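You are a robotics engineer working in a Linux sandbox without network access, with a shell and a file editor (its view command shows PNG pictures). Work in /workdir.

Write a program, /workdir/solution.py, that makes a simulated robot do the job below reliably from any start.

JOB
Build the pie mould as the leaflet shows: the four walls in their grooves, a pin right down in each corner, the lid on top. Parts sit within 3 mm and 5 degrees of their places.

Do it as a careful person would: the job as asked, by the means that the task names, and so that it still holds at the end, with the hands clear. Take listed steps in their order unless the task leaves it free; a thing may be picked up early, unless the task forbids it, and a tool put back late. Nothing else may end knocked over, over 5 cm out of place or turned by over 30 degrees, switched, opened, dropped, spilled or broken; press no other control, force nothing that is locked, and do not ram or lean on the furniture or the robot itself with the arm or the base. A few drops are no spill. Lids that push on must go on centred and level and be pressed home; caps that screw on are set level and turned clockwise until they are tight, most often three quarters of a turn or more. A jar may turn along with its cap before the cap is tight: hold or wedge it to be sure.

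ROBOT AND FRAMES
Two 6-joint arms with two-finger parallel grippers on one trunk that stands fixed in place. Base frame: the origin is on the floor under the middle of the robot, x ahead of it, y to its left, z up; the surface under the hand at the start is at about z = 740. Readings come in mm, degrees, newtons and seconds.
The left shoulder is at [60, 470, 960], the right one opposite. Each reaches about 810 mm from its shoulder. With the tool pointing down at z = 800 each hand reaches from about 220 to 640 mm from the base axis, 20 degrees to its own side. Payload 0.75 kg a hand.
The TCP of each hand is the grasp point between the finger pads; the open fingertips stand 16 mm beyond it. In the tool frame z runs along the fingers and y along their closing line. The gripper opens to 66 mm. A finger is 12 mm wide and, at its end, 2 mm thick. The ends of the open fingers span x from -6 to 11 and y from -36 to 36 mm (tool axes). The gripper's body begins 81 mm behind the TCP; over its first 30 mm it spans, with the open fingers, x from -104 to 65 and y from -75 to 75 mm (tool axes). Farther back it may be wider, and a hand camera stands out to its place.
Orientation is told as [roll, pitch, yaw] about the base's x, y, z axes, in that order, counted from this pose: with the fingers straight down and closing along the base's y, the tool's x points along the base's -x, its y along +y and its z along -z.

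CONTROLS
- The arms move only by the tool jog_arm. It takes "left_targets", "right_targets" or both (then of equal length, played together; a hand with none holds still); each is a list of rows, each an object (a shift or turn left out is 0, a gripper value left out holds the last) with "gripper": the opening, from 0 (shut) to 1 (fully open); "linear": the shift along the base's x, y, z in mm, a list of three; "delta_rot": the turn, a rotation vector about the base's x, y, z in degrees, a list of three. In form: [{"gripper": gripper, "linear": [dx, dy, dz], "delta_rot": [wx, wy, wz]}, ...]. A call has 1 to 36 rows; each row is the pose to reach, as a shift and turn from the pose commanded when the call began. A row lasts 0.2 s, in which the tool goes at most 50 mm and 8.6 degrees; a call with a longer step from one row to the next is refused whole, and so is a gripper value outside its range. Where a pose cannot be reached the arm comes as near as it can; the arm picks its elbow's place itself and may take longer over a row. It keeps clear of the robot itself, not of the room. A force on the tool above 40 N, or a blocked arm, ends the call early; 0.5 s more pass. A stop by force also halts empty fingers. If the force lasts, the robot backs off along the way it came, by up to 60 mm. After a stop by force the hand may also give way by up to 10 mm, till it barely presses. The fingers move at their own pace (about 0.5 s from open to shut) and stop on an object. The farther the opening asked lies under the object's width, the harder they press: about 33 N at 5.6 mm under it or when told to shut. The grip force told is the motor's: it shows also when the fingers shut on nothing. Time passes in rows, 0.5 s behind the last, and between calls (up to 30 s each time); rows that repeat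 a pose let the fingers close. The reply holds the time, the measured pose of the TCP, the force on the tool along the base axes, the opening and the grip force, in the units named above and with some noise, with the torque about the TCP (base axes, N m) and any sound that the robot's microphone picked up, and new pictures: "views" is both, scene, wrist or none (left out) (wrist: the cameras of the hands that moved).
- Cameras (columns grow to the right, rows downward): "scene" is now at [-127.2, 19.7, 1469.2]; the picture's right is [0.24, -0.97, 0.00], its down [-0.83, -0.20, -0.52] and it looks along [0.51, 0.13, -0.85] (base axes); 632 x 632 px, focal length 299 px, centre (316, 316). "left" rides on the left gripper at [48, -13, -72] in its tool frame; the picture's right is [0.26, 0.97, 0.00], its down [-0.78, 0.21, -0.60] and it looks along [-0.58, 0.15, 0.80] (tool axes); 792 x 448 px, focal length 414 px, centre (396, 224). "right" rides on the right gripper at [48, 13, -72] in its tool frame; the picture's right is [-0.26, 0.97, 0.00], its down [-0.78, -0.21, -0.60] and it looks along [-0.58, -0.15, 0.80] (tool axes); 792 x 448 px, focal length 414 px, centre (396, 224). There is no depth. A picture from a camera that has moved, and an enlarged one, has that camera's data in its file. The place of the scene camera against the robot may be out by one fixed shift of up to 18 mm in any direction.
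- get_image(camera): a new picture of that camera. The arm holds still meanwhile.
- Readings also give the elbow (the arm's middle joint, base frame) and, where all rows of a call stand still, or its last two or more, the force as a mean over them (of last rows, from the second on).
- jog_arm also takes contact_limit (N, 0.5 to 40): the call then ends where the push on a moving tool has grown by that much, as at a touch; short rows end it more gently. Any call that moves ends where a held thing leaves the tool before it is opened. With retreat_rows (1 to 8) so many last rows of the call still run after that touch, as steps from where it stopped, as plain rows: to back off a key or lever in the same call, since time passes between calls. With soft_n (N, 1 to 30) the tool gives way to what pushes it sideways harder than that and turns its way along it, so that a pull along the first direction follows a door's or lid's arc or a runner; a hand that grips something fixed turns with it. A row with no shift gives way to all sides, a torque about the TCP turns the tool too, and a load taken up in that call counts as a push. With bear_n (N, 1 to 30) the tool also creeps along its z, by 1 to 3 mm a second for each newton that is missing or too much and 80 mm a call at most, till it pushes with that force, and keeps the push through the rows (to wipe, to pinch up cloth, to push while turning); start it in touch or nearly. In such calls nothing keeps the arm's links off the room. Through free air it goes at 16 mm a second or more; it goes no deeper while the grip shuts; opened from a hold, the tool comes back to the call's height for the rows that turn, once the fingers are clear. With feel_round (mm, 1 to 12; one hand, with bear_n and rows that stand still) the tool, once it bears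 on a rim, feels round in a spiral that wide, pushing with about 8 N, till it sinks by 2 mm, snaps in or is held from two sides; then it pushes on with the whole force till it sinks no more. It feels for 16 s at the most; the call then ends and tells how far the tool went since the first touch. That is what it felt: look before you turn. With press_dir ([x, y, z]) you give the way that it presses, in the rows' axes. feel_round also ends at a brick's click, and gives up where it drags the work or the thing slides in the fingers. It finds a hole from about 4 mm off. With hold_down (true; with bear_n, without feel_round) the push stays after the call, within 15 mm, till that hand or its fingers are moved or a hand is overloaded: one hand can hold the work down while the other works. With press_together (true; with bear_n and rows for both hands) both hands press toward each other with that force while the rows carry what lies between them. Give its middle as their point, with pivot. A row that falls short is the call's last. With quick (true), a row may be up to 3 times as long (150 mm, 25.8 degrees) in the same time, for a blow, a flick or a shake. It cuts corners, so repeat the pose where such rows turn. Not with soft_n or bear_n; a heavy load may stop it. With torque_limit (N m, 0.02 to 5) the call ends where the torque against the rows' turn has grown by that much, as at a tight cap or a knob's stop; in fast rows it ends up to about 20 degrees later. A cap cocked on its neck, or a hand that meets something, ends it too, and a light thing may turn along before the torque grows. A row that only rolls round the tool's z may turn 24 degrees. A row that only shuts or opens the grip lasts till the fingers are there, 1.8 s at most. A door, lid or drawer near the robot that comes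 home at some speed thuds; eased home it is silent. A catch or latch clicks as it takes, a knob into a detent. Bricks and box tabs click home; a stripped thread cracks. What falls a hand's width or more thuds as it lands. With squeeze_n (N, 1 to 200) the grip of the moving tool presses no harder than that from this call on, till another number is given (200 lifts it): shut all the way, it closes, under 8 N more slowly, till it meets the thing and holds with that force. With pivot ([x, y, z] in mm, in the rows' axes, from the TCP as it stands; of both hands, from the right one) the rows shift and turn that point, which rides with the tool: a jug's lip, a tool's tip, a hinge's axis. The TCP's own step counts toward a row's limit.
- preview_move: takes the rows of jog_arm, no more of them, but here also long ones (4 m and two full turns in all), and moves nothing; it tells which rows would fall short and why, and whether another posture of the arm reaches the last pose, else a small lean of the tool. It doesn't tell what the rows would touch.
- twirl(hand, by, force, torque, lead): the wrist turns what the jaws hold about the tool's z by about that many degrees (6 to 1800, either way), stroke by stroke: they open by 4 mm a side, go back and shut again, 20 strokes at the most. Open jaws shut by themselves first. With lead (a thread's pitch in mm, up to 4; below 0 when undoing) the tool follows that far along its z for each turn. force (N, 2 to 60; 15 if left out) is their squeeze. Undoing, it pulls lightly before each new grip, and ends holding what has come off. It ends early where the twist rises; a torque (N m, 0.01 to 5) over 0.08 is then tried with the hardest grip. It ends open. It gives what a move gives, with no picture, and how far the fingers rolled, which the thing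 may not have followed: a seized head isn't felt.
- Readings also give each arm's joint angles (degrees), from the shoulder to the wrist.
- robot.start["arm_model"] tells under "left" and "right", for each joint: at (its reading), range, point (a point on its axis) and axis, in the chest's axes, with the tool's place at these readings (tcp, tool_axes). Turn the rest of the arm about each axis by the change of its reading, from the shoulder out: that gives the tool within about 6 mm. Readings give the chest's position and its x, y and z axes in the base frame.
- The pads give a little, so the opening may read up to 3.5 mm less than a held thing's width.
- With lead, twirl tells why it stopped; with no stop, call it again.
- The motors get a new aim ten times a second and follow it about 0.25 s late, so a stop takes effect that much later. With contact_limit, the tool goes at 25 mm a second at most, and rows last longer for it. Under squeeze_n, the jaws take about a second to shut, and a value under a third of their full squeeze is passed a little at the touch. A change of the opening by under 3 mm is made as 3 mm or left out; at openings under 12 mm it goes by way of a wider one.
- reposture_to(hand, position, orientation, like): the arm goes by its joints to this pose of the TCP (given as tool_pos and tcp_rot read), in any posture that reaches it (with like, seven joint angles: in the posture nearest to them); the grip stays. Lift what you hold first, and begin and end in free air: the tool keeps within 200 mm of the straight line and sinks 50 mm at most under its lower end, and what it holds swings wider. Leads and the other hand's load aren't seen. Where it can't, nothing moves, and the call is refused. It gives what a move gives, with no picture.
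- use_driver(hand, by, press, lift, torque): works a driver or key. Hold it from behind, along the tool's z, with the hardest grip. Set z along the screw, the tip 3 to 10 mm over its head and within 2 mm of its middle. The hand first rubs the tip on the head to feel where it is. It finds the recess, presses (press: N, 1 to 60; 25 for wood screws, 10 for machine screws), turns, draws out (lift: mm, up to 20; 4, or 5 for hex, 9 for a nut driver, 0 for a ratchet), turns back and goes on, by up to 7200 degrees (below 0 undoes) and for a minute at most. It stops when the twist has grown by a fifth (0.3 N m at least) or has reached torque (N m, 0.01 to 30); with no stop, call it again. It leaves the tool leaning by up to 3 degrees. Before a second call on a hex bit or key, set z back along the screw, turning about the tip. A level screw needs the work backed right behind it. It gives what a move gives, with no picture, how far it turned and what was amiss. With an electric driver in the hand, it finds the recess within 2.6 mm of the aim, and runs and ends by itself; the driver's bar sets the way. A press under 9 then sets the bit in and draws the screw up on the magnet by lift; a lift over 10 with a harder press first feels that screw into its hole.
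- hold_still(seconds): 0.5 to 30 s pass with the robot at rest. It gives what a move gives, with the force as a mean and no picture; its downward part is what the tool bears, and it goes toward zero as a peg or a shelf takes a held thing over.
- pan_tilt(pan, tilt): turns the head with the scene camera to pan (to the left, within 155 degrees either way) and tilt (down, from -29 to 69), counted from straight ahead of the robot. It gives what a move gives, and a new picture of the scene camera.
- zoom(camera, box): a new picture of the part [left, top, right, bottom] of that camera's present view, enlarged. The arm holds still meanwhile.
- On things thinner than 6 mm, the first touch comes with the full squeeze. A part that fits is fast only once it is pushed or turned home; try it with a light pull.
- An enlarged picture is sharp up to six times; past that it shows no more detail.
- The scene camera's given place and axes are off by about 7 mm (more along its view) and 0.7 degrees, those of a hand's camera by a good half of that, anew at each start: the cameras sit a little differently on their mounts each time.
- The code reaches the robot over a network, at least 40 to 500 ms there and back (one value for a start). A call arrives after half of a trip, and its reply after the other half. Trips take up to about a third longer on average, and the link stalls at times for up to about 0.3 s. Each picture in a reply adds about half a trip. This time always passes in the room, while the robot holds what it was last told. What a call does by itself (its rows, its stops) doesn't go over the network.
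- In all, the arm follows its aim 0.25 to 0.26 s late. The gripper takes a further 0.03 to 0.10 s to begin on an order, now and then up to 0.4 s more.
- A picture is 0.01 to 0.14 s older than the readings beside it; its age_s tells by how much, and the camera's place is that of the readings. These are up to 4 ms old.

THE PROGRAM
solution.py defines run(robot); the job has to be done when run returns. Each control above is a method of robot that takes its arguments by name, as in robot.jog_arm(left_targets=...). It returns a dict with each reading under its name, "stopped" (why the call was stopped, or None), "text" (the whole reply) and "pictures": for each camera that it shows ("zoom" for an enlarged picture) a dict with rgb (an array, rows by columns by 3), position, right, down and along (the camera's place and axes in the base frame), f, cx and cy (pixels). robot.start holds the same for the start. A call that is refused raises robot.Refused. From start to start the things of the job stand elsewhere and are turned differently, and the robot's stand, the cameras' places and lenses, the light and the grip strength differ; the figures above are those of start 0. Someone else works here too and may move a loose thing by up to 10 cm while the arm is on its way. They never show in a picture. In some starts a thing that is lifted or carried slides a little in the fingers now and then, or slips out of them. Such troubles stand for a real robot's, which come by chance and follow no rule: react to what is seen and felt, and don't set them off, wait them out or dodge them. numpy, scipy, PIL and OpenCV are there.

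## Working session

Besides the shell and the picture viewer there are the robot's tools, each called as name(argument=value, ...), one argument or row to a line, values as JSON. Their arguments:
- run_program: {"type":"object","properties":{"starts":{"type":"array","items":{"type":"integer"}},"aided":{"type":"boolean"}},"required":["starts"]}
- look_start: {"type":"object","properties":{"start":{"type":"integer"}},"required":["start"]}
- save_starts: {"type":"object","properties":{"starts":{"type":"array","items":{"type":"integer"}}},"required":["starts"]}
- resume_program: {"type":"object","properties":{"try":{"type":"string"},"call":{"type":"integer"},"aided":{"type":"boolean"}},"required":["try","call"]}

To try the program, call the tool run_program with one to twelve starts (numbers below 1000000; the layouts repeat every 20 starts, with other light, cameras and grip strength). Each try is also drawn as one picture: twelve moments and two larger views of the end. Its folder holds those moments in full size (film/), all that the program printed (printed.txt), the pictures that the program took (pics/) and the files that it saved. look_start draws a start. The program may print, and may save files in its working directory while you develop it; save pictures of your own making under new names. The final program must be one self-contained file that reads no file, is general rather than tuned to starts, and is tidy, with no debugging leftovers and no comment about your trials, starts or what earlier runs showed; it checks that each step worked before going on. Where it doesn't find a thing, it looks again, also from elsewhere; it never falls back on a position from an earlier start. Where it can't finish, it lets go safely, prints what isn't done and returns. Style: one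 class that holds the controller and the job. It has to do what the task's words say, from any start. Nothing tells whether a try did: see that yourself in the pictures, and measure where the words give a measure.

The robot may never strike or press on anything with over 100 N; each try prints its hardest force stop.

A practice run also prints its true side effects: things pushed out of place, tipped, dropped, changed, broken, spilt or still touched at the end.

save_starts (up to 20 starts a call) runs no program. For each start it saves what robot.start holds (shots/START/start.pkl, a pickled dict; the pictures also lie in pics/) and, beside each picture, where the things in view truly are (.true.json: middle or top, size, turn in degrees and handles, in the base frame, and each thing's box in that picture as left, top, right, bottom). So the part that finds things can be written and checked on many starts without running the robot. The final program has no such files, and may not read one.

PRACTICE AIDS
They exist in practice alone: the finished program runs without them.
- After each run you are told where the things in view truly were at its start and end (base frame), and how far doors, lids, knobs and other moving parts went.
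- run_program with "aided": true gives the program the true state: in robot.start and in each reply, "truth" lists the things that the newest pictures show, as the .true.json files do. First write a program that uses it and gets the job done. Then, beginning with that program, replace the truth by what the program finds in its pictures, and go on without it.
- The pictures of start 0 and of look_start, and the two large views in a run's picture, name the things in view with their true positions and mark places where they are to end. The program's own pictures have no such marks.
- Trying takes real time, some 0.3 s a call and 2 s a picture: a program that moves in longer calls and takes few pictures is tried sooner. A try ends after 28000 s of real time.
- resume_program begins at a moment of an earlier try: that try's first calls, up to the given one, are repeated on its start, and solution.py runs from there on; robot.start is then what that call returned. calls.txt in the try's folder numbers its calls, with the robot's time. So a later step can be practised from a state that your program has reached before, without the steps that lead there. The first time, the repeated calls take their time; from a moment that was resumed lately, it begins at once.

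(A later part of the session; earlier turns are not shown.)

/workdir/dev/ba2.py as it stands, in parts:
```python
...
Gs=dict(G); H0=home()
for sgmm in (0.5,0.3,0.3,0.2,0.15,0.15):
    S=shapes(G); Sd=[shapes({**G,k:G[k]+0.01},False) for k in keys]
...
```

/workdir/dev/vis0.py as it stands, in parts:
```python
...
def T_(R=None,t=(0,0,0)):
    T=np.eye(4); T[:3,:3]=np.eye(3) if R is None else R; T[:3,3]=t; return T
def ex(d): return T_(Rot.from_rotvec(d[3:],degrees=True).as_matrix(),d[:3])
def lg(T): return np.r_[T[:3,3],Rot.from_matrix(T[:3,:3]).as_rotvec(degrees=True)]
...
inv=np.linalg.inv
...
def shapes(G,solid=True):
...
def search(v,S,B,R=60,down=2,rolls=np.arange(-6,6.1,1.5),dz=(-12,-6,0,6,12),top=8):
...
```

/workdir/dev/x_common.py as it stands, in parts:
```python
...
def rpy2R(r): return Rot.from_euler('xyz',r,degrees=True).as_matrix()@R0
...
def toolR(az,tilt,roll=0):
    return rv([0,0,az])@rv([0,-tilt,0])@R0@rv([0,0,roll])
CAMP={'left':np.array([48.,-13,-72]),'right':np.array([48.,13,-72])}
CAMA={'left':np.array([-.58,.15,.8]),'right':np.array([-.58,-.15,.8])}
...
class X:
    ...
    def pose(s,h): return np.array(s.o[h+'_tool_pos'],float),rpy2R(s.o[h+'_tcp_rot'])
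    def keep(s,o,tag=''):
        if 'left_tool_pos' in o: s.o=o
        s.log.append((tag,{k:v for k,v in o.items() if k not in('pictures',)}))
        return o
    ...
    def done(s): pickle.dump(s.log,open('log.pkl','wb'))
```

View /tmp/m.png

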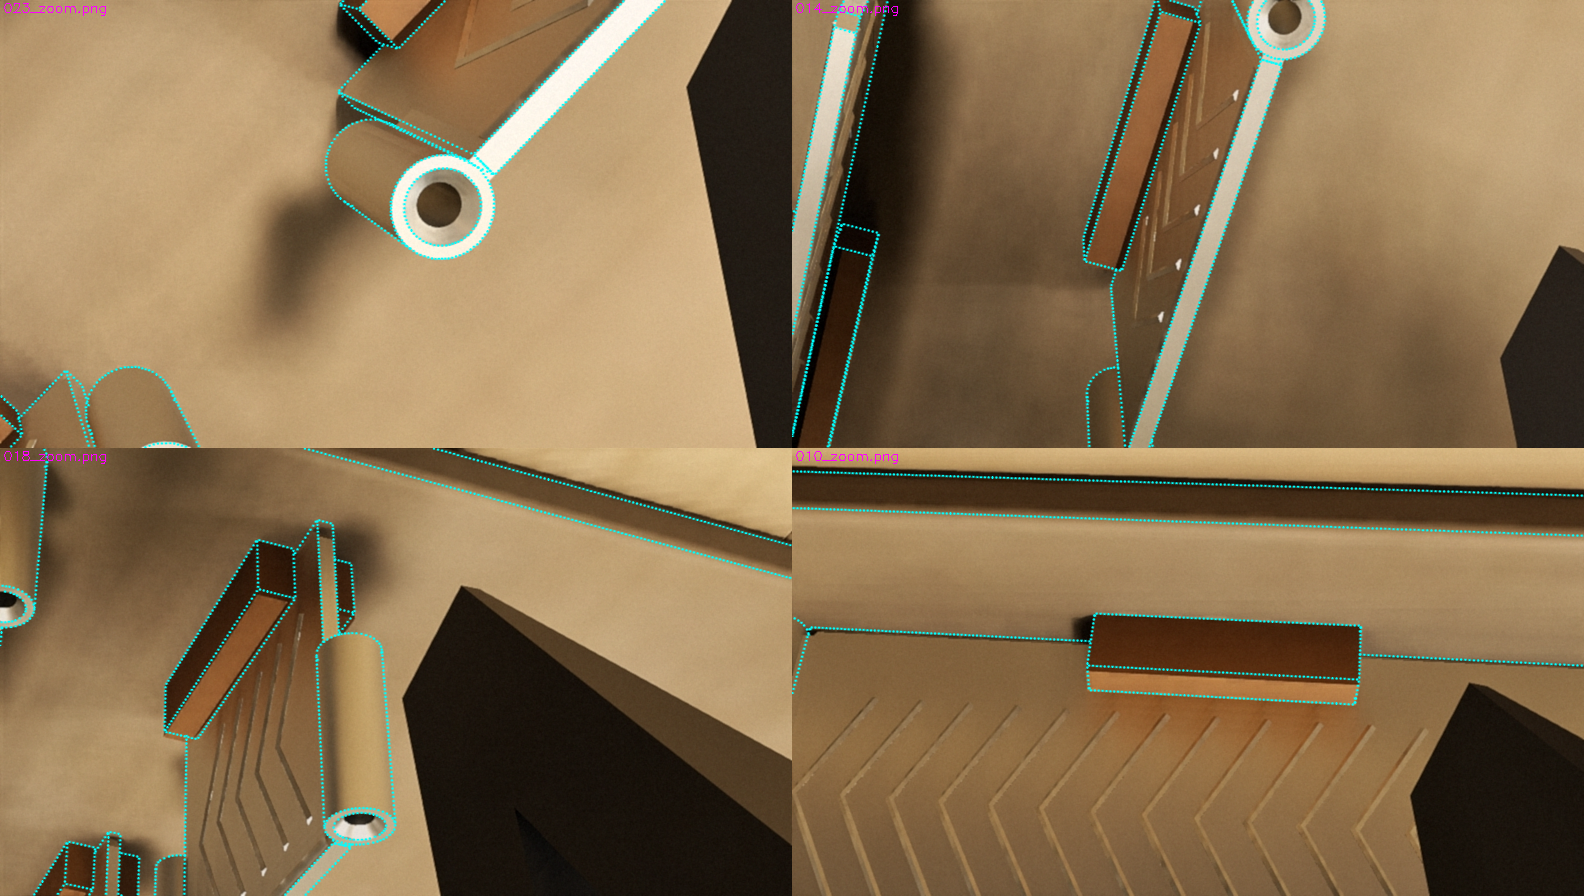

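```bash
cd /workdir/dev; sed -i 's/for sgmm in (0.5,0.3,0.3,0.2,0.15,0.15)/for sgmm in (0.2,0.15,0.15)/' ba2.py; python3 ba2.py rkz=14 rk0=3.9 rk1=9.9 | grep -o 'rky.*wt'
cat > kin.py <<'EOF'
import numpy as np
from scipy.spatial.transform import Rotation as Rot
def rx(a): c,s=np.cos(a),np.sin(a); return np.array([[1,0,0],[0,c,-s],[0,s,c]])
def ry(a): c,s=np.cos(a),np.sin(a); return np.array([[c,0,s],[0,1,0],[-s,0,c]])
def rz(a): c,s=np.cos(a),np.sin(a); return np.array([[c,-s,0],[s,c,0],[0,0,1]])
UP=np.array([59.55,0,300.]); FORE=300.; HAND=199.7
def fk(h,q,frames=False):
    s=1 if h=='right' else -1; a=np.radians(q)
    S=np.array([60,-470.*s,960]); R1=rz(s*a[0]); R2=R1@ry(a[1]); E=S+R2@UP; R3=R2@ry(a[2]); W=E+R3[:,2]*FORE
    R4=R3@rz(s*a[3]); R5=R4@ry(a[4]); R6=R5@rz(s*a[5])
    T=np.eye(4); T[:3,:3]=R6; T[:3,3]=W+R6[:,2]*HAND
    if frames: return T,np.array([S,S,E,W,W,W]),np.array([s*R1[:,2],R1[:,1],R2[:,1],s*R3[:,2],R4[:,1],s*R5[:,2]])
    return T
def jac(h,q):
    T,P,A=fk(h,q,True); return np.r_[np.cross(A,T[:3,3]-P).T*np.pi/180,A.T]
def ik(h,T,flip=False):
    s=1 if h=='right' else -1; W=T[:3,3]-T[:3,2]*HAND-[60,-470.*s,960]
    az=np.arctan2(W[1],W[0]); d=np.linalg.norm(W); u=np.linalg.norm(UP); o=np.arctan2(UP[0],UP[2])
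    if d>u+FORE: return None
    el=np.arctan2(np.hypot(W[0],W[1]),W[2]); a1=el-np.arccos((u*u+d*d-FORE**2)/(2*u*d))-o; a2=np.arccos((d*d-u*u-FORE**2)/(2*u*FORE))+o
    M=(rz(az)@ry(a1+a2)).T@T[:3,:3]; g=-1 if flip else 1
    a4=g*np.arccos(np.clip(M[2,2],-1,1)); a3=np.arctan2(g*M[1,2],g*M[0,2]); a5=np.arctan2(g*M[2,1],-g*M[2,0])
    return np.degrees([s*az,a1,a2,s*a3,a4,s*a5])
def q6(q): return np.array(q,float)[[0,1,3,4,5,6]]
EOF
python3 - <<'EOF'
import pickle,glob
from kin import *
from x_common import rpy2R
for run in ('003_start0','004_start6'):
    L=pickle.load(open(f'/workdir/runs/{run}/log.pkl','rb'))
    E=[]
    for tag,o in L:
        for h in ('left','right'):
            q=q6(o[h+'_joint angles']); T=np.eye(4); T[:3,:3]=rpy2R(o[h+'_tcp_rot']); T[:3,3]=o[h+'_tool_pos']
            F=fk(h,q); E.append(np.r_[F[:3,3]-T[:3,3],Rot.from_matrix(F[:3,:3]@T[:3,:3].T).as_rotvec(degrees=True),ik(h,T)-q])
    print(np.round(np.mean(E,0),2),np.round(np.std(E,0),2))
EOF
```

```text
rky=24.99 rkz=13.93 rk0=3.90 rk1=9.99 wt
[-0.02 -0.03  0.05  0.01  0.02 -0.    0.01 -0.01  0.02  0.02 -0.05  0.04] [0.26 0.25 0.25 0.06 0.06 0.06 0.04 0.04 0.04 0.04 0.06 0.05]
[-0.03  0.06  0.1  -0.    0.03  0.01 -0.   -0.01  0.03  0.01 -0.05  0.04] [0.2  0.23 0.21 0.05 0.05 0.06 0.03 0.03 0.05 0.06 0.05 0.06]
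```

```bash
cd /workdir; cat > dev/x_j.py <<'EOF'
class XJ(X):
    def qm(s,h):
        T=np.eye(4); T[:3,3],T[:3,:3]=s.pose(h); return ik(h,T,s.o[h+'_joint angles'][5]<0)
    def init(s):
        s.qc={h:s.qm(h) for h in ('left','right')}
    def path(s,h,Q,grip=None,tag='',**kw):
        T0=fk(h,s.qc[h]); rows=[]
        for q in Q:
            T=fk(h,q); rows.append({'linear':(T[:3,3]-T0[:3,3]).tolist(),'delta_rot':Rot.from_matrix(T[:3,:3]@T0[:3,:3].T).as_rotvec(degrees=True).tolist()})
            if grip is not None: rows[-1]['gripper']=grip
        o=s.r.jog_arm(**{h+'_targets':rows},**kw); s.qc[h]=np.array(Q[-1]); s.keep(o,(tag,h,s.qc[h].copy())); return o
    def goq(s,h,q,hold=1,**kw):
        q0=s.qc[h]; Ts=[fk(h,q0+(q-q0)*t) for t in np.linspace(0,1,21)]
        n=max(max(np.linalg.norm(a[:3,3]-b[:3,3])/42,np.degrees(Rot.from_matrix(a[:3,:3]@b[:3,:3].T).magnitude())/7.5) for a,b in zip(Ts,Ts[1:]))*20
        n=int(np.ceil(max(n,1))); Q=[q0+(q-q0)*min(1,(i+1)/n) for i in range(n+hold)]
        while len(Q)>36: s.path(h,Q[:30]); Q=Q[30:]
        return s.path(h,Q,**kw)
    def shot(s,h,tag=''):
        o=s.r.get_image(camera=h); s.log.append((('pic',h,tag,s.qc[h].copy()),dict(s.o,pictures=o['pictures'],reply={k:v for k,v in o.items() if k!='pictures'})))
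EOF
cat > dev/x3.py <<'EOF'
def run(robot):
    x=XJ(robot); x.init()
    B=np.array([c['centre'] for c in robot.start['truth'] if c['name']=='mould base'][0])-[0,0,7.]
    rng=np.random.default_rng(int(abs(robot.start['left_tool_pos'][0])*10))
    park={h:ik(h,np.block([[toolR(0,0),np.array([[330],[y],[1030.]])],[np.zeros((1,3)),1]])) for h,y in (('left',480),('right',-480))}
    x.goq('left',park['left']); x.goq('right',park['right'])
    for h,sg in (('left',1),('right',-1)):
        n=0
        while n<16:
            R=toolR(-sg*rng.uniform(-20,120),rng.uniform(-30,45),rng.choice([0,0,180,rng.uniform(-180,180)]))
            tg=B+[rng.uniform(-130,30),sg*rng.uniform(-80,250),20]
            T=np.eye(4); T[:3,:3]=R; T[:3,3]=tg-R@(CAMP[h]+rng.uniform(200,330)*CAMA[h])
            q=ik(h,T)
            if q is None or not(20<q[2]<165 and -60<q[1]<65 and abs(q[3])<120 and 20<q[4]<110 and abs(q[5])<165) or (R@CAMA[h])[2]>-.45: continue
            ok=True
            for t in np.linspace(0,1,15):
                F=fk(h,x.qc[h]+(q-x.qc[h])*t); P=np.array([[0,0,16],[-110,0,-110],[65,0,-81],[0,75,-81],[0,-75,-81],[0,0,-200]])@F[:3,:3].T+F[:3,3]
                if P[:,2].min()<870 or P[:,0].max()>B[0]+130 or (sg*P[:,1]).min()<-300: ok=False
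            if not ok: continue
            x.goq(h,q,hold=2); x.shot(h,'pose'); n+=1
        if h=='left':
            T=np.eye(4); T[:3,:3]=toolR(-60,10); T[:3,3]=B+[-50,90,130]; q0=ik(h,T)
            x.goq(h,q0,hold=2)
            for j in range(6):
                for k,d in enumerate([4,3.6,3.2,2.8,2.4,2,1.6,1.2,.8,0,-4,0]):
                    q=q0.copy(); q[j]+=d*(.6 if j<2 else 1); x.path(h,[q,q],tag=('fric',j,d))
                    if k in (0,8,9,10,11): x.shot(h,('fric',j,d))
            for k in range(4): x.keep(robot.hold_still(seconds=3),('hold',h,x.qc[h].copy()))
        x.goq(h,park[h])
    x.done()
EOF
cat dev/x_common.py dev/kin.py dev/x_j.py dev/x3.py > solution.py
```

```text
(no output)
```

run_program(
  starts=[4,11],
  aided=true,
)

```text
start 4: the program ran to its end; ended at 261 s after 176 calls; force stops 0; side effects: none; picture: runs/005_start4/film.png
truly, at the start (base frame, mm): long mould wall middle [295.0, 265.0, 788.0], turned -90.0 degrees; short mould wall middle [415.0, 325.0, 788.0], turned -90.0 degrees; long mould wall middle [355.0, 265.0, 788.0], turned -90.0 degrees; short mould wall middle [415.0, 203.0, 788.0], turned -90.0 degrees; corner pin middle [294.0, -140.0, 792.0], turned -90.0 degrees; corner pin middle [294.0, -185.0, 792.0], turned -90.0 degrees; corner pin middle [294.0, -231.0, 792.0], turned -90.0 degrees; corner pin middle [294.0, -275.0, 792.0], turned -90.0 degrees; wooden mould lid middle [390.0, -205.0, 773.0], turned -90.0 degrees; mould board middle [430.0, 30.0, 761.0], turned -90.0 degrees; mould base middle [460.0, 30.0, 759.0], turned -90.0 degrees
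truly, at the end (base frame, mm): long mould wall middle [295.0, 265.0, 788.0], turned -90.0 degrees; short mould wall middle [415.0, 325.0, 788.0], turned -90.0 degrees; long mould wall middle [355.0, 265.0, 788.0], turned -90.0 degrees; short mould wall middle [415.0, 203.0, 788.0], turned -90.0 degrees; corner pin middle [294.0, -140.0, 792.0], turned -90.0 degrees; corner pin middle [294.0, -185.0, 792.0], turned -90.0 degrees; corner pin middle [294.0, -231.0, 792.0], turned -90.0 degrees; corner pin middle [294.0, -275.0, 792.0], turned -90.0 degrees; wooden mould lid middle [390.0, -205.0, 773.0], turned -90.0 degrees

start 11: the program ran to its end; ended at 313 s after 176 calls; force stops 0; side effects: none; picture: runs/005_start11/film.png
truly, at the start (base frame, mm): long mould wall middle [345.0, 265.0, 788.0], turned -90.0 degrees; short mould wall middle [465.0, 325.0, 788.0], turned -90.0 degrees; long mould wall middle [405.0, 265.0, 788.0], turned -90.0 degrees; short mould wall middle [465.0, 203.0, 788.0], turned -90.0 degrees; corner pin middle [344.0, -140.0, 792.0], turned -90.0 degrees; corner pin middle [344.0, -185.0, 792.0], turned -90.0 degrees; corner pin middle [344.0, -231.0, 792.0], turned -90.0 degrees; corner pin middle [344.0, -275.0, 792.0], turned -90.0 degrees; wooden mould lid middle [440.0, -205.0, 773.0], turned -90.0 degrees; mould board middle [480.0, 30.0, 761.0], turned -90.0 degrees; mould base middle [510.0, 30.0, 759.0], turned -90.0 degrees
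truly, at the end (base frame, mm): long mould wall middle [345.0, 265.0, 788.0], turned -90.0 degrees; short mould wall middle [465.0, 325.0, 788.0], turned -90.0 degrees; long mould wall middle [405.0, 265.0, 788.0], turned -90.0 degrees; short mould wall middle [465.0, 203.0, 788.0], turned -90.0 degrees; corner pin middle [344.0, -140.0, 792.0], turned -90.0 degrees; corner pin middle [344.0, -185.0, 792.0], turned -90.0 degrees; corner pin middle [344.0, -231.0, 792.0], turned -90.0 degrees; corner pin middle [344.0, -275.0, 792.0], turned -90.0 degrees; wooden mould lid middle [440.0, -205.0, 773.0], turned -90.0 degrees
```

```bash
cd /workdir/dev; cat > an3.py <<'EOF'
from vis0 import *
from kin import *
from x_common import rpy2R
import pickle
G,_,B=pickle.load(open('ba_G.pkl','rb')); S=shapes(G)
class V2(View):
    def __init__(s,p,origin):
        s.rgb=p['rgb']; s.H,s.W=s.rgb.shape[:2]; s.path='x'
        R=np.c_[p['right'],p['down'],p['along']]; u,_,v=np.linalg.svd(R)
        s.T0=T_(u@v,np.array(p['position'])-origin); s.T=s.T0.copy(); s.f,s.cx,s.cy=p['f'],p['cx'],p['cy']
        im=cv2.GaussianBlur(np.sqrt(s.rgb.astype(np.float32)+12)*2,(0,0),0.8)
        s.gx=cv2.Scharr(im,-1,1,0)/32; s.gy=cv2.Scharr(im,-1,0,1)/32
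        s.mask=cv2.dilate(cv2.morphologyEx((s.rgb.max(2)<75).astype(np.uint8),cv2.MORPH_OPEN,np.ones((25,25))),np.ones((7,7)))
if __name__=='__main__':
  out={}
  for run,org in (('005_start4',(460,30,752)),('005_start11',(510,30,752))):
    L=pickle.load(open(f'/workdir/runs/{run}/log.pkl','rb')); D=out[run]=[]
    for tag,o in L:
        if tag and tag[0]=='pic':
            h=tag[1]; v=V2(o['pictures'][h],np.array(org)); r=search(v,S,B,top=5)
            T=T_(rpy2R(o[h+'_tcp_rot']),o[h+'_tool_pos']); Tc=v.T0.copy(); Tc[:3,3]+=org; Tt=v.T.copy(); Tt[:3,3]+=org
            D.append(dict(h=h,tag=tag[2],qc=tag[3],T=T,Tc=Tc,Tt=Tt,r=r,F=o[h+'_ft_force'],tq=o[h+'_wrist_torque']))
  pickle.dump(out,open('an3.pkl','wb'))
EOF
python3 an3.py; python3 - <<'EOF'
import pickle
from kin import *
from vis0 import *
from x_common import rpy2R
np.set_printoptions(suppress=True,linewidth=200,precision=2)
L=pickle.load(open('/workdir/runs/005_start4/log.pkl','rb'))
print([k for k in L[5][1].get('reply',{})], L[5][1].get('reply',{}).get('text'))
for tag,o in L:
    if tag and tag[0]!='pic' and (tag[0] and tag[0][0]=='fric' and tag[0][1] in (0,1,2,4,5) or tag[0]=='hold'):
        h=tag[1]; q=ik(h,T_(rpy2R(o[h+'_tcp_rot']),o[h+'_tool_pos']))
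        print(tag[0],o['clock'],q-tag[2],o[h+'_ft_force'])
EOF
```

```text
['stopped', 'text', 'taken', 'truth'] taken
('fric', 0, 4) 84.3 [-0.67 -0.38 -0.34  1.7   1.31 -1.24] [0.2, 0.0, 2.4]
('fric', 0, 3.6) 85.8 [-0.42 -0.34 -0.35  1.66  1.38 -1.22] [0.1, -0.8, 2.8]
('fric', 0, 3.2) 86.9 [-0.2  -0.38 -0.21  1.57  1.25 -1.29] [-1.3, 0.3, 1.7]
('fric', 0, 2.8) 88.0 [-0.17 -0.29 -0.28  1.52  1.43 -1.37] [-2.0, 2.2, 2.8]
('fric', 0, 2.4) 89.1 [-0.3  -0.29 -0.27  1.7   1.26 -1.44] [-1.2, 0.4, 1.8]
('fric', 0, 2) 90.1 [-0.2  -0.27 -0.27  1.69  1.34 -1.58] [-2.0, 0.7, 1.1]
('fric', 0, 1.6) 91.2 [-0.34 -0.25 -0.23  1.82  1.22 -1.53] [0.2, -1.8, 2.5]
('fric', 0, 1.2) 92.3 [-0.33 -0.21 -0.25  1.75  1.38 -1.52] [-2.7, 1.9, 1.2]
('fric', 0, 0.8) 93.5 [-0.23 -0.21 -0.07  1.62  0.96 -1.51] [3.4, -2.8, 1.1]
('fric', 0, 0) 94.8 [-0.19 -0.2  -0.01  1.57  1.29 -1.42] [-3.4, 3.3, 0.2]
('fric', 0, -4) 96.2 [-0.47 -0.17 -0.04  1.51  1.17 -1.47] [-0.3, -0.2, 1.7]
('fric', 0, 0) 97.6 [-0.83 -0.23  0.03  1.6   1.19 -1.38] [-3.5, 3.7, 0.7]
('fric', 1, 4) 99.0 [-0.87 -0.55  0.26  1.65  0.87 -1.45] [-2.8, 2.6, 1.4]
('fric', 1, 3.6) 100.4 [-0.84 -0.11  0.14  1.51  1.17 -1.44] [-0.6, 1.8, 1.4]
('fric', 1, 3.2) 101.5 [-0.81  0.15  0.12  1.49  1.47 -1.29] [-5.0, 4.5, -1.0]
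('fric', 1, 2.8) 102.6 [-0.78  0.37  0.15  1.3   1.31 -1.16] [0.4, 0.9, -1.3]
('fric', 1, 2.4) 103.7 [-0.75  0.56  0.2   1.43  1.03 -1.31] [2.8, -3.5, -1.7]
('fric', 1, 2) 104.8 [-0.75  0.78  0.19  1.42  1.06 -1.31] [3.1, -2.9, -3.9]
('fric', 1, 1.6) 105.9 [-0.73  0.98  0.24  1.42  1.05 -1.28] [2.4, -2.4, -3.6]
('fric', 1, 1.2) 107.1 [-0.74  1.13  0.14  1.41  1.24 -1.27] [2.8, -1.1, -4.9]
('fric', 1, 0.8) 108.2 [-0.74  0.93  0.12  1.44  0.96 -1.28] [5.1, -5.1, -3.0]
('fric', 1, 0) 109.5 [-0.79  1.    0.05  1.51  1.27 -1.44] [4.0, -3.5, -2.6]
('fric', 1, -4) 110.9 [-0.76  1.15  0.06  1.51  1.42 -1.4 ] [1.6, -0.8, -4.4]
('fric', 1, 0) 112.4 [-0.73 -0.28  0.06  1.65  1.32 -1.3 ] [-4.1, 4.4, 1.6]
('fric', 2, 4) 114.0 [-0.7  -0.27 -0.18  1.4   1.14 -1.28] [4.3, -2.7, 1.5]
('fric', 2, 3.6) 115.5 [-0.7  -0.28  0.33  1.54  1.28 -1.26] [-5.4, 4.4, 0.1]
('fric', 2, 3.2) 116.6 [-0.72 -0.25  0.44  1.72  1.38 -1.36] [-6.6, 6.0, -0.2]
('fric', 2, 2.8) 117.7 [-0.69 -0.21  0.69  1.57  1.24 -1.36] [-5.5, 5.2, -0.6]
('fric', 2, 2.4) 118.8 [-0.68 -0.23  0.79  1.55  0.93 -1.24] [-4.6, 4.5, -0.2]
('fric', 2, 2) 119.9 [-0.7  -0.17  0.31  1.52  1.43 -1.3 ] [-6.1, 6.0, -0.7]
('fric', 2, 1.6) 121.0 [-0.68 -0.26  0.62  1.44  1.17 -1.23] [-6.7, 5.8, -0.4]
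('fric', 2, 1.2) 122.0 [-0.65 -0.25  0.63  1.32  1.2  -1.23] [-5.7, 5.7, 0.0]
('fric', 2, 0.8) 123.2 [-0.67 -0.16  0.15  1.57  1.55 -1.24] [-6.2, 5.1, 0.4]
('fric', 2, 0) 124.6 [-0.7  -0.19  0.58  1.64  1.13 -1.3 ] [-6.2, 6.4, -1.9]
('fric', 2, -4) 126.0 [-0.7  -0.17  0.83  1.67  1.   -1.32] [-5.7, 6.1, -1.6]
('fric', 2, 0) 127.4 [-0.7  -0.17 -0.22  1.76  1.   -1.53] [3.8, -3.9, 1.2]
('fric', 4, 4) 143.6 [-0.64 -0.14  0.01  1.55  0.7  -1.44] [1.8, -0.8, 0.5]
('fric', 4, 3.6) 145.0 [-0.67 -0.06 -0.09  1.54  1.43 -1.45] [-4.1, 4.4, -0.7]
('fric', 4, 3.2) 146.1 [-0.62 -0.08 -0.06  1.57  1.41 -1.34] [-1.2, 1.7, 2.0]
('fric', 4, 2.8) 147.2 [-0.61 -0.08 -0.07  1.67  1.52 -1.29] [-2.9, 1.8, 0.6]
('fric', 4, 2.4) 148.3 [-0.64 -0.07 -0.08  1.66  1.08 -1.45] [0.7, -0.2, 1.2]
('fric', 4, 2) 149.3 [-0.63 -0.12  0.01  1.62  1.53 -1.41] [-4.0, 4.5, 0.4]
('fric', 4, 1.6) 150.5 [-0.62 -0.08 -0.07  1.52  1.31 -1.37] [2.3, -1.9, 1.1]
('fric', 4, 1.2) 151.6 [-0.64 -0.08 -0.04  1.66  1.3  -1.39] [1.7, -1.7, 0.5]
('fric', 4, 0.8) 152.7 [-0.64 -0.07 -0.03  1.78  1.39 -1.46] [0.6, -0.8, 1.2]
('fric', 4, 0) 154.1 [-0.61 -0.05 -0.07  1.67  1.54 -1.39] [0.8, 1.0, 0.3]
('fric', 4, -4) 155.5 [-0.6  -0.11  0.03  1.78  1.3  -1.52] [2.1, -1.7, 1.6]
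('fric', 4, 0) 156.9 [-0.66 -0.08  0.02  1.86  0.8  -1.66] [1.7, -1.6, 0.9]
('fric', 5, 4) 158.3 [-0.62 -0.08  0.07  1.79  1.04 -2.22] [0.1, -0.2, 0.6]
('fric', 5, 3.6) 159.7 [-0.67 -0.07  0.06  1.91  1.07 -1.94] [1.1, 0.5, -0.3]
('fric', 5, 3.2) 160.8 [-0.64 -0.04  0.01  1.76  1.15 -1.43] [2.6, -3.2, 0.7]
('fric', 5, 2.8) 161.8 [-0.65 -0.03 -0.01  1.8   1.18 -1.26] [0.4, 1.2, 0.4]
('fric', 5, 2.4) 163.0 [-0.63 -0.02  0.    1.73  1.16 -1.1 ] [-0.5, -0.5, 0.3]
('fric', 5, 2) 164.1 [-0.63 -0.03  0.01  1.7   1.17 -1.17] [-0.8, 0.7, 0.0]
('fric', 5, 1.6) 165.2 [-0.65 -0.07  0.1   1.78  1.05 -1.04] [0.0, 0.7, 0.0]
('fric', 5, 1.2) 166.3 [-0.64 -0.06  0.1   1.73  1.03 -1.  ] [0.1, -0.6, 0.9]
('fric', 5, 0.8) 167.4 [-0.66 -0.05  0.07  1.81  1.08 -1.05] [0.1, -0.5, -0.1]
('fric', 5, 0) 168.8 [-0.64 -0.04  0.05  1.75  1.11 -1.19] [-0.2, -0.1, 0.3]
('fric', 5, -4) 170.2 [-0.66 -0.03  0.06  1.82  1.11 -1.19] [-1.2, 0.5, -0.2]
('fric', 5, 0) 171.6 [-0.64 -0.07  0.11  1.78  0.79 -2.  ] [2.0, -2.8, 1.3]
hold 175.6 [-0.64 -0.04  0.11  1.82  0.99 -2.02] [0.4, 0.6, -0.1]
hold 179.3 [-0.68 -0.04  0.15  1.92  0.98 -2.01] [1.0, -0.3, -0.5]
hold 183.0 [-0.67 -0.01  0.12  1.88  1.08 -1.98] [0.8, -0.3, 0.5]
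hold 186.7 [-0.67 -0.03  0.17  1.88  1.05 -1.99] [0.2, -1.0, -0.8]
```

```bash
cd /workdir/dev; cat > an3b.py <<'EOF'
import pickle
from kin import *
from vis0 import *
from scipy.optimize import least_squares
np.set_printoptions(suppress=True,linewidth=200,precision=2)
out=pickle.load(open('an3.pkl','rb'))
for run,D in out.items():
  for h in ('left','right'):
    d=[e for e in D if e['h']==h and e['tag']=='pose']
    X=np.array([lg(inv(e['T'])@e['Tc']) for e in d]); Tx=ex(X.mean(0)); print(run,h,'cam in tool',X.mean(0),X.std(0))
    Q=[ik(h,e['T']) for e in d]
    def err(A,B): return np.r_[A[:3,3]-B[:3,3],Rot.from_matrix(A[:3,:3]@B[:3,:3].T).as_rotvec(degrees=True)]
    def grav(q):
        T,P,A=fk(h,q,True); W=P[3]; E=P[2]
        ms=[((P[1]+E)/2,.8,1),((E+W)/2,.7,2),(W+T[:3,2]*90,.9,5)]
        return np.array([sum(np.cross(p-P[j],[0,0,-9.81*m])@A[j] for p,m,k in ms if k>=j) for j in range(6)])/1000
    def res(x,mode):
        r=[]
        for e,q in zip(d,Q):
            dq=x[:6]+(x[12:18]*grav(q) if mode>0 else 0)
            T=fk(h,q+dq)@Tx@ex(x[6:12])
            r.append(err(e['Tt']@inv(Tx),T@inv(Tx))*[1,1,1,4,4,4])
        return np.r_[np.ravel(r),x*np.r_[[.1]*6,[.2]*3,[1]*3,[.1]*6]]
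    for mode in (0,1):
        s=least_squares(res,np.zeros(18),args=(mode,),loss='soft_l1'); r=s.fun[:-18].reshape(-1,6)/[1,1,1,4,4,4]
        print(' mode',mode,s.x,'rms',r.std(0))
    Tx2=Tx@ex(s.x[6:12])
    if run=='005_start4':
      for e,q,rr in zip(d,Q,r): print('  ',np.round(q),err(e['Tt']@inv(Tx2),e['T']),ik(h,e['Tt']@inv(Tx2))-q,grav(q)[1:5],round(e['r'][0],2))
      for e in D:
        if e['h']==h and e['tag']!='pose':
            q=ik(h,e['T']); print(e['tag'],q-e['qc'],ik(h,e['Tt']@inv(Tx2))-q,err(e['Tt']@inv(Tx2),e['T']))
EOF
python3 an3b.py
```

```text
005_start4 left cam in tool [ 48.18 -12.55 -71.51 -31.14 -23.96  72.48] [0.61 0.35 0.29 0.09 0.08 0.04]
 mode 0 [ 0.32  0.06  0.25 -0.85 -0.56  0.73 -2.38  3.28 11.72 -0.14 -0.15 -0.04  0.    0.    0.    0.    0.    0.  ] rms [0.54 0.48 0.43 0.11 0.19 0.05]
 mode 1 [ 0.32 -0.17  0.96 -0.89 -0.52  0.74 -2.48  3.34 12.   -0.18 -0.17 -0.05 -0.    0.03 -0.21 -0.31 -0.04  0.  ] rms [0.58 0.43 0.38 0.12 0.16 0.06]
   [ 29.  23.  85.  11.  47. 156.] [-0.67 -1.44 -0.9   0.58 -0.66  0.12] [ 0.55 -0.09  0.35 -1.33 -0.69  1.08] [ 7.18  3.84 -0.1   0.33] 1.55
   [ 57.  15.  96.   4.  66. -22.] [ 0.4  -0.51 -2.13  0.34 -0.85  0.19] [ 0.43  0.14  0.21 -1.01 -0.57  0.95] [ 6.12  3.49 -0.04  0.05] 1.72
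   [ 55.  -4. 124.  -6.  56.  60.] [ 0.61 -0.29 -0.99  0.32 -0.75  0.01] [ 0.47  0.13  0.14 -1.04 -0.35  1.05] [3.98 3.22 0.06 0.05] 1.59
   [ 48.  32.  74.  29.  65. 103.] [ 0.98 -0.67 -2.63  0.74 -0.1   0.44] [ 0.21  0.47 -0.54 -0.82  0.09  1.04] [ 7.77  3.7  -0.34  0.09] 1.67
   [ 40.  -6. 128.   1.  60.  -8.] [ 0.66  0.88 -1.68  0.48 -0.79 -0.05] [ 0.4  -0.01  0.38 -1.   -0.68  0.87] [ 3.61  3.1  -0.01 -0.02] 1.63
   [ 34.  16.  88.  17.  70. 127.] [-0.26 -0.01 -1.87  0.63 -0.59  0.31] [ 0.42 -0.12  0.4  -0.93 -0.66  0.82] [ 6.41  3.66 -0.21  0.07] 1.47
   [ 16. -18. 131.  18.  72. -26.] [-0.24  1.01 -2.15  0.86 -0.43  0.17] [ 0.53 -0.16  0.37 -0.87 -0.68  0.89] [ 2.65  3.33 -0.22 -0.09] 1.57
   [50. 25. 84.  5. 96.  9.] [ 0.56  0.33 -2.19  0.67 -0.95  0.14] [ 0.35  0.07  0.24 -0.86 -0.47  0.81] [ 6.68  3.16 -0.07 -0.33] 1.69
   [ 46.  21.  94.  -0.  74. -14.] [ 0.38  0.22 -2.05  0.49 -0.94  0.02] [ 0.4  -0.    0.42 -0.98 -0.7   0.86] [ 6.39  3.22  0.   -0.12] 1.72
   [ 55.  31.  60.  -0. 104.  -6.] [ 0.57  0.18 -2.62  0.35 -1.09  0.27] [ 0.32 -0.22  0.83 -0.93 -0.93  0.64] [ 7.51  3.47  0.   -0.21] 1.74
   [ 42.  50.  42.   2.  96. -36.] [ 1.48 -0.53 -2.33  0.62 -0.58  0.33] [ 0.22  0.53 -0.58 -0.77  0.01  0.58] [ 8.84  3.57 -0.03 -0.11] 1.71
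   [ 23.   2. 120.  46.  34. 107.] [-1.21  1.15 -1.61  0.44 -0.21  0.12] [ 0.16 -0.2   0.47 -0.46 -0.56  0.24] [ 4.89  3.54 -0.27  0.15] 1.54
   [ 42.  38.  66.  -1.  82. -42.] [ 1.31 -0.53 -1.68  0.66 -0.64  0.18] [ 0.29  0.37 -0.32 -0.88 -0.06  0.67] [ 8.03  3.51  0.02 -0.07] 1.73
   [ 39.  34.  65.  -2.  85. -63.] [ 1.56 -0.71 -1.48  0.74 -0.54  0.27] [ 0.3   0.49 -0.54 -0.87  0.12  0.71] [ 7.82  3.57  0.02 -0.06] 1.68
   [ 39.   9. 120.  50.  29. 102.] [-0.34  0.96 -1.43  0.51  0.11  0.1 ] [ 0.09  0.06 -0.01 -1.02 -0.04  1.01] [ 5.28  3.25 -0.23  0.11] 1.55
   [ 33.  23.  72.  -5. 111. -14.] [ 0.91  0.84 -1.7   0.68 -0.84  0.27] [ 0.19 -0.11  0.46 -0.74 -0.63  0.66] [ 6.71  3.31  0.06 -0.35] 1.64
('fric', 0, 4) [-0.67 -0.38 -0.34  1.7   1.31 -1.24] [ 0.34  0.11  0.24 -1.05 -0.63  0.85] [ 0.5  -0.25 -2.12  0.43 -0.76  0.12]
('fric', 0, 0.8) [-0.23 -0.21 -0.07  1.62  0.96 -1.51] [ 0.33  0.09  0.33 -0.98 -0.77  0.78] [ 0.45 -0.28 -2.29  0.36 -0.77  0.1 ]
('fric', 0, 0) [-0.19 -0.2  -0.01  1.57  1.29 -1.42] [ 0.33  0.09  0.28 -1.04 -0.68  0.77] [ 0.55 -0.12 -2.13  0.44 -0.78  0.05]
('fric', 0, -4) [-0.47 -0.17 -0.04  1.51  1.17 -1.47] [ 0.37  0.06  0.37 -1.08 -0.84  0.85] [ 0.49 -0.34 -2.21  0.43 -0.85  0.08]
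('fric', 0, 0) [-0.83 -0.23  0.03  1.6   1.19 -1.38] [ 0.31  0.14  0.25 -0.94 -0.72  0.74] [ 0.67 -0.35 -2.36  0.37 -0.73  0.09]
('fric', 1, 4) [-0.87 -0.55  0.26  1.65  0.87 -1.45] [ 0.37  0.26  0.25 -1.04 -0.53  0.84] [-0.2   0.15 -3.48  0.65 -0.56  0.03]
('fric', 1, 0.8) [-0.74  0.93  0.12  1.44  0.96 -1.28] [ 0.34  0.1   0.27 -1.01 -0.67  0.76] [ 0.39 -0.21 -2.18  0.44 -0.75  0.01]
('fric', 1, 0) [-0.79  1.    0.05  1.51  1.27 -1.44] [ 0.4   0.05  0.33 -1.08 -0.87  0.92] [ 0.54 -0.68 -1.95  0.35 -0.91  0.11]
('fric', 1, -4) [-0.76  1.15  0.06  1.51  1.42 -1.4 ] [ 0.35  0.09  0.32 -1.03 -0.78  0.85] [ 0.56 -0.34 -2.26  0.39 -0.8   0.13]
('fric', 1, 0) [-0.73 -0.28  0.06  1.65  1.32 -1.3 ] [ 0.34  0.1   0.25 -1.01 -0.68  0.78] [ 0.55 -0.31 -2.07  0.41 -0.76  0.07]
('fric', 2, 4) [-0.7  -0.27 -0.18  1.4   1.14 -1.28] [ 0.32  0.09  0.34 -0.95 -0.75  0.75] [ 0.38 -0.03 -2.38  0.39 -0.75  0.03]
('fric', 2, 0.8) [-0.67 -0.16  0.15  1.57  1.55 -1.24] [ 0.34  0.06  0.33 -1.01 -0.74  0.79] [ 0.46 -0.12 -2.12  0.41 -0.79  0.07]
('fric', 2, 0) [-0.7  -0.19  0.58  1.64  1.13 -1.3 ] [ 0.36  0.09  0.26 -1.03 -0.65  0.83] [ 0.36 -0.28 -2.04  0.44 -0.75  0.08]
('fric', 2, -4) [-0.7  -0.17  0.83  1.67  1.   -1.32] [ 0.33  0.07  0.29 -0.99 -0.79  0.75] [ 0.7  -0.58 -1.94  0.31 -0.81  0.11]
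('fric', 2, 0) [-0.7  -0.17 -0.22  1.76  1.   -1.53] [ 0.37  0.08  0.4  -1.11 -0.76  0.89] [ 0.22  0.05 -2.61  0.49 -0.78  0.11]
('fric', 3, 4) [-0.64 -0.17 -0.18  1.09  1.18 -1.23] [ 0.33  0.1   0.32 -0.91 -0.76  0.69] [ 0.31 -0.27 -2.55  0.38 -0.71  0.07]
('fric', 3, 0.8) [-0.59 -0.13 -0.02  1.57  1.13 -1.27] [ 0.3   0.1   0.26 -0.94 -0.69  0.72] [ 0.61 -0.21 -2.14  0.38 -0.72  0.08]
('fric', 3, 0) [-0.64 -0.1  -0.11  2.05  1.52 -1.43] [ 0.35  0.08  0.35 -0.98 -0.77  0.78] [ 0.27 -0.3  -2.36  0.39 -0.76  0.07]
('fric', 3, -4) [-0.62 -0.1  -0.06  1.92  1.01 -1.46] [ 0.34  0.07  0.36 -1.02 -0.79  0.84] [ 0.47 -0.35 -2.1   0.34 -0.81  0.08]
('fric', 3, 0) [-0.63 -0.13  0.    1.45  1.28 -1.49] [ 0.35  0.11  0.28 -1.03 -0.74  0.86] [ 0.58 -0.36 -2.26  0.4  -0.78  0.13]
('fric', 4, 4) [-0.64 -0.14  0.01  1.55  0.7  -1.44] [ 0.35  0.13  0.24 -1.04 -0.68  0.86] [ 0.66 -0.24 -2.35  0.48 -0.79  0.12]
('fric', 4, 0.8) [-0.64 -0.07 -0.03  1.78  1.39 -1.46] [ 0.35  0.1   0.27 -1.   -0.69  0.84] [ 0.47 -0.34 -2.14  0.41 -0.76  0.13]
('fric', 4, 0) [-0.61 -0.05 -0.07  1.67  1.54 -1.39] [ 0.33  0.09  0.33 -1.01 -0.78  0.8 ] [ 0.55 -0.19 -2.32  0.39 -0.79  0.1 ]
('fric', 4, -4) [-0.6  -0.11  0.03  1.78  1.3  -1.52] [ 0.32  0.14  0.26 -1.05 -0.7   0.72] [ 0.56 -0.29 -2.31  0.42 -0.75 -0.01]
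('fric', 4, 0) [-0.66 -0.08  0.02  1.86  0.8  -1.66] [ 0.37  0.11  0.27 -1.04 -0.72  0.87] [ 0.41 -0.46 -2.27  0.42 -0.78  0.11]
('fric', 5, 4) [-0.62 -0.08  0.07  1.79  1.04 -2.22] [ 0.32  0.11  0.24 -0.97 -0.64  0.77] [ 0.51 -0.25 -2.1   0.41 -0.71  0.09]
('fric', 5, 0.8) [-0.66 -0.05  0.07  1.81  1.08 -1.05] [ 0.37  0.09  0.28 -1.07 -0.7   0.87] [ 0.42 -0.29 -2.17  0.45 -0.78  0.1 ]
('fric', 5, 0) [-0.64 -0.04  0.05  1.75  1.11 -1.19] [ 0.35  0.08  0.29 -1.01 -0.68  0.84] [ 0.38 -0.26 -2.08  0.42 -0.74  0.12]
('fric', 5, -4) [-0.66 -0.03  0.06  1.82  1.11 -1.19] [ 0.35  0.08  0.26 -1.03 -0.65  0.79] [ 0.4  -0.24 -2.    0.44 -0.75  0.06]
('fric', 5, 0) [-0.64 -0.07  0.11  1.78  0.79 -2.  ] [ 0.34  0.12  0.24 -0.97 -0.51  0.77] [ 0.08 -0.04 -2.23  0.5  -0.61  0.06]
005_start4 right cam in tool [ 48.46  12.59 -71.9  -25.75 -33.37 100.86] [0.47 0.37 0.19 0.06 0.1  0.05]
 mode 0 [ 0.46  0.42 -0.64 -1.3   0.53 -0.6   0.89  1.46 -1.81  0.01  0.02 -0.03  0.    0.    0.    0.    0.    0.  ] rms [0.61 0.4  1.03 0.13 0.14 0.08]
 mode 1 [ 0.45  0.52 -0.44 -1.29  0.53 -0.62  0.97  1.49 -1.88 -0.    0.04 -0.02  0.   -0.01 -0.06  0.13 -0.45  0.  ] rms [0.58 0.42 1.03 0.1  0.15 0.09]
   [  50.   12.  112.  -28.   47. -135.] [ 2.51  2.54  1.47 -1.01 -0.3   1.65] [ 0.2   0.45 -0.86 -0.51  0.54 -1.51] [5.57 3.22 0.23 0.07] 1.69
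   [ 34.   1. 119.   2.  54.  -8.] [ 1.74  0.04 -0.09 -1.22 -0.45  1.84] [ 0.49  0.44 -0.58 -1.39  0.46 -0.65] [ 4.57  3.26 -0.02  0.08] 1.65
   [73. 23. 85. -8. 62. 39.] [ 0.95  1.6   1.14 -0.48 -1.25  1.55] [ 0.4   0.23 -0.49 -1.24  0.24 -0.83] [7.04 3.64 0.09 0.13] 1.56
   [ 68.   0. 124. -15.  47.  58.] [ 1.49  2.31  2.1  -0.63 -0.93  1.71] [ 0.4   0.23 -0.63 -1.07  0.51 -0.84] [4.38 3.16 0.12 0.1 ] 1.64
   [  51.   13.   95.  -23.   46. -148.] [ 2.25  2.42  1.37 -1.17 -0.64  1.16] [ 0.22  0.6  -1.04 -0.65  0.67 -1.18] [6.32 3.85 0.22 0.3 ] 1.57
   [22. 28. 84. 43. 78. 73.] [-1.67  0.16 -4.02 -0.92 -0.28  1.56] [ 0.44  0.56 -0.57 -1.2   0.55 -0.46] [ 7.14  3.39 -0.49 -0.16] 1.52
   [37. 27. 73. 10. 89. 47.] [ 1.67 -1.21 -0.72 -0.97 -0.35  1.28] [ 0.26  0.5  -0.75 -1.16  0.67 -0.73] [ 7.22  3.47 -0.13 -0.14] 1.65
   [ 36. -29. 140.   5.  61. -23.] [ 1.96 -1.54  0.45 -1.27 -0.59  1.64] [ 0.49  0.36 -0.42 -1.4   0.37 -0.62] [ 1.72  3.53 -0.05  0.1 ] 1.54
   [43. 17. 95. 12. 88. 29.] [ 1.86 -0.7   0.07 -1.01 -0.37  1.58] [ 0.44  0.57 -0.91 -1.32  0.89 -0.55] [ 5.96  3.16 -0.15 -0.27] 1.59
   [ 42.   5. 117.   2.  55. -14.] [ 1.55  0.49  0.14 -1.11 -0.56  1.78] [ 0.54  0.43 -0.65 -1.41  0.57 -0.47] [ 4.86  3.14 -0.02  0.04] 1.66
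   [ 50.  30.  76.   0.  77. -70.] [ 2.07  1.25  0.67 -1.05 -0.54  1.38] [ 0.38  0.74 -1.37 -1.16  1.08 -0.71] [ 7.44  3.51 -0.   -0.03] 1.57
   [ 52.  -5. 137.  62.  30. -15.] [-3.42  2.12  0.08 -0.51 -0.83  2.22] [ 0.65  0.25 -0.64 -1.77  0.59  0.  ] [ 3.76  3.1  -0.26 -0.03] 1.55
   [ 18.  19.  85.   1.  91. -90.] [ 1.36 -1.36 -1.69 -1.11 -0.05  1.39] [ 0.4   0.46 -0.32 -1.29  0.17 -0.71] [ 6.39  3.38 -0.02 -0.19] 1.71
   [  14.   19.   86.    3.   78. -101.] [ 0.84 -0.49 -2.33 -1.3   0.03  1.38] [ 0.51  0.51 -0.33 -1.33  0.2  -0.53] [ 6.52  3.51 -0.03 -0.04] 1.65
   [ 28.  19. 101.  26.  57. -84.] [-0.56  0.81 -2.45 -1.06 -0.42  1.88] [ 0.55  0.53 -0.64 -1.37  0.47 -0.51] [ 6.28  3.28 -0.26  0.01] 1.59
   [ 54.  31.  74.   5.  72. -39.] [ 1.28  1.25  0.62 -0.88 -0.75  1.45] [ 0.38  0.58 -1.19 -1.14  0.94 -0.71] [ 7.64  3.59 -0.06  0.04] 1.54
005_start11 left cam in tool [ 48.18 -13.01 -71.15 -31.15 -23.96  72.45] [0.57 0.56 0.19 0.05 0.06 0.03]
 mode 0 [ 0.92 -0.58  1.1  -1.41 -2.28  4.02  3.73 -0.79 -8.08 -0.33  0.2  -0.03  0.    0.    0.    0.    0.    0.  ] rms [0.54 1.25 0.89 0.16 0.18 0.06]
 mode 1 [ 0.92 -1.27  0.74 -1.41 -2.2   4.02  3.82 -1.44 -7.2  -0.2   0.22 -0.03  0.    0.08  0.12  0.5   0.24  0.  ] rms [0.47 1.21 0.52 0.2  0.14 0.06]
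005_start11 right cam in tool [ 48.06  12.9  -71.58 -25.69 -33.34 100.83] [0.55 0.42 0.25 0.06 0.06 0.04]
 mode 0 [-0.26  1.43 -1.57 -0.47  1.85 -3.    2.63  5.83 -4.78  0.41  0.11 -0.05  0.    0.    0.    0.    0.    0.  ] rms [0.83 1.77 0.99 0.11 0.18 0.15]
 mode 1 [-0.24  2.2  -2.19 -0.49  1.81 -3.01  2.69  6.2  -5.4   0.29  0.14 -0.03 -0.   -0.09  0.17 -0.75 -0.58  0.  ] rms [0.84 1.68 0.55 0.2  0.16 0.13]
```

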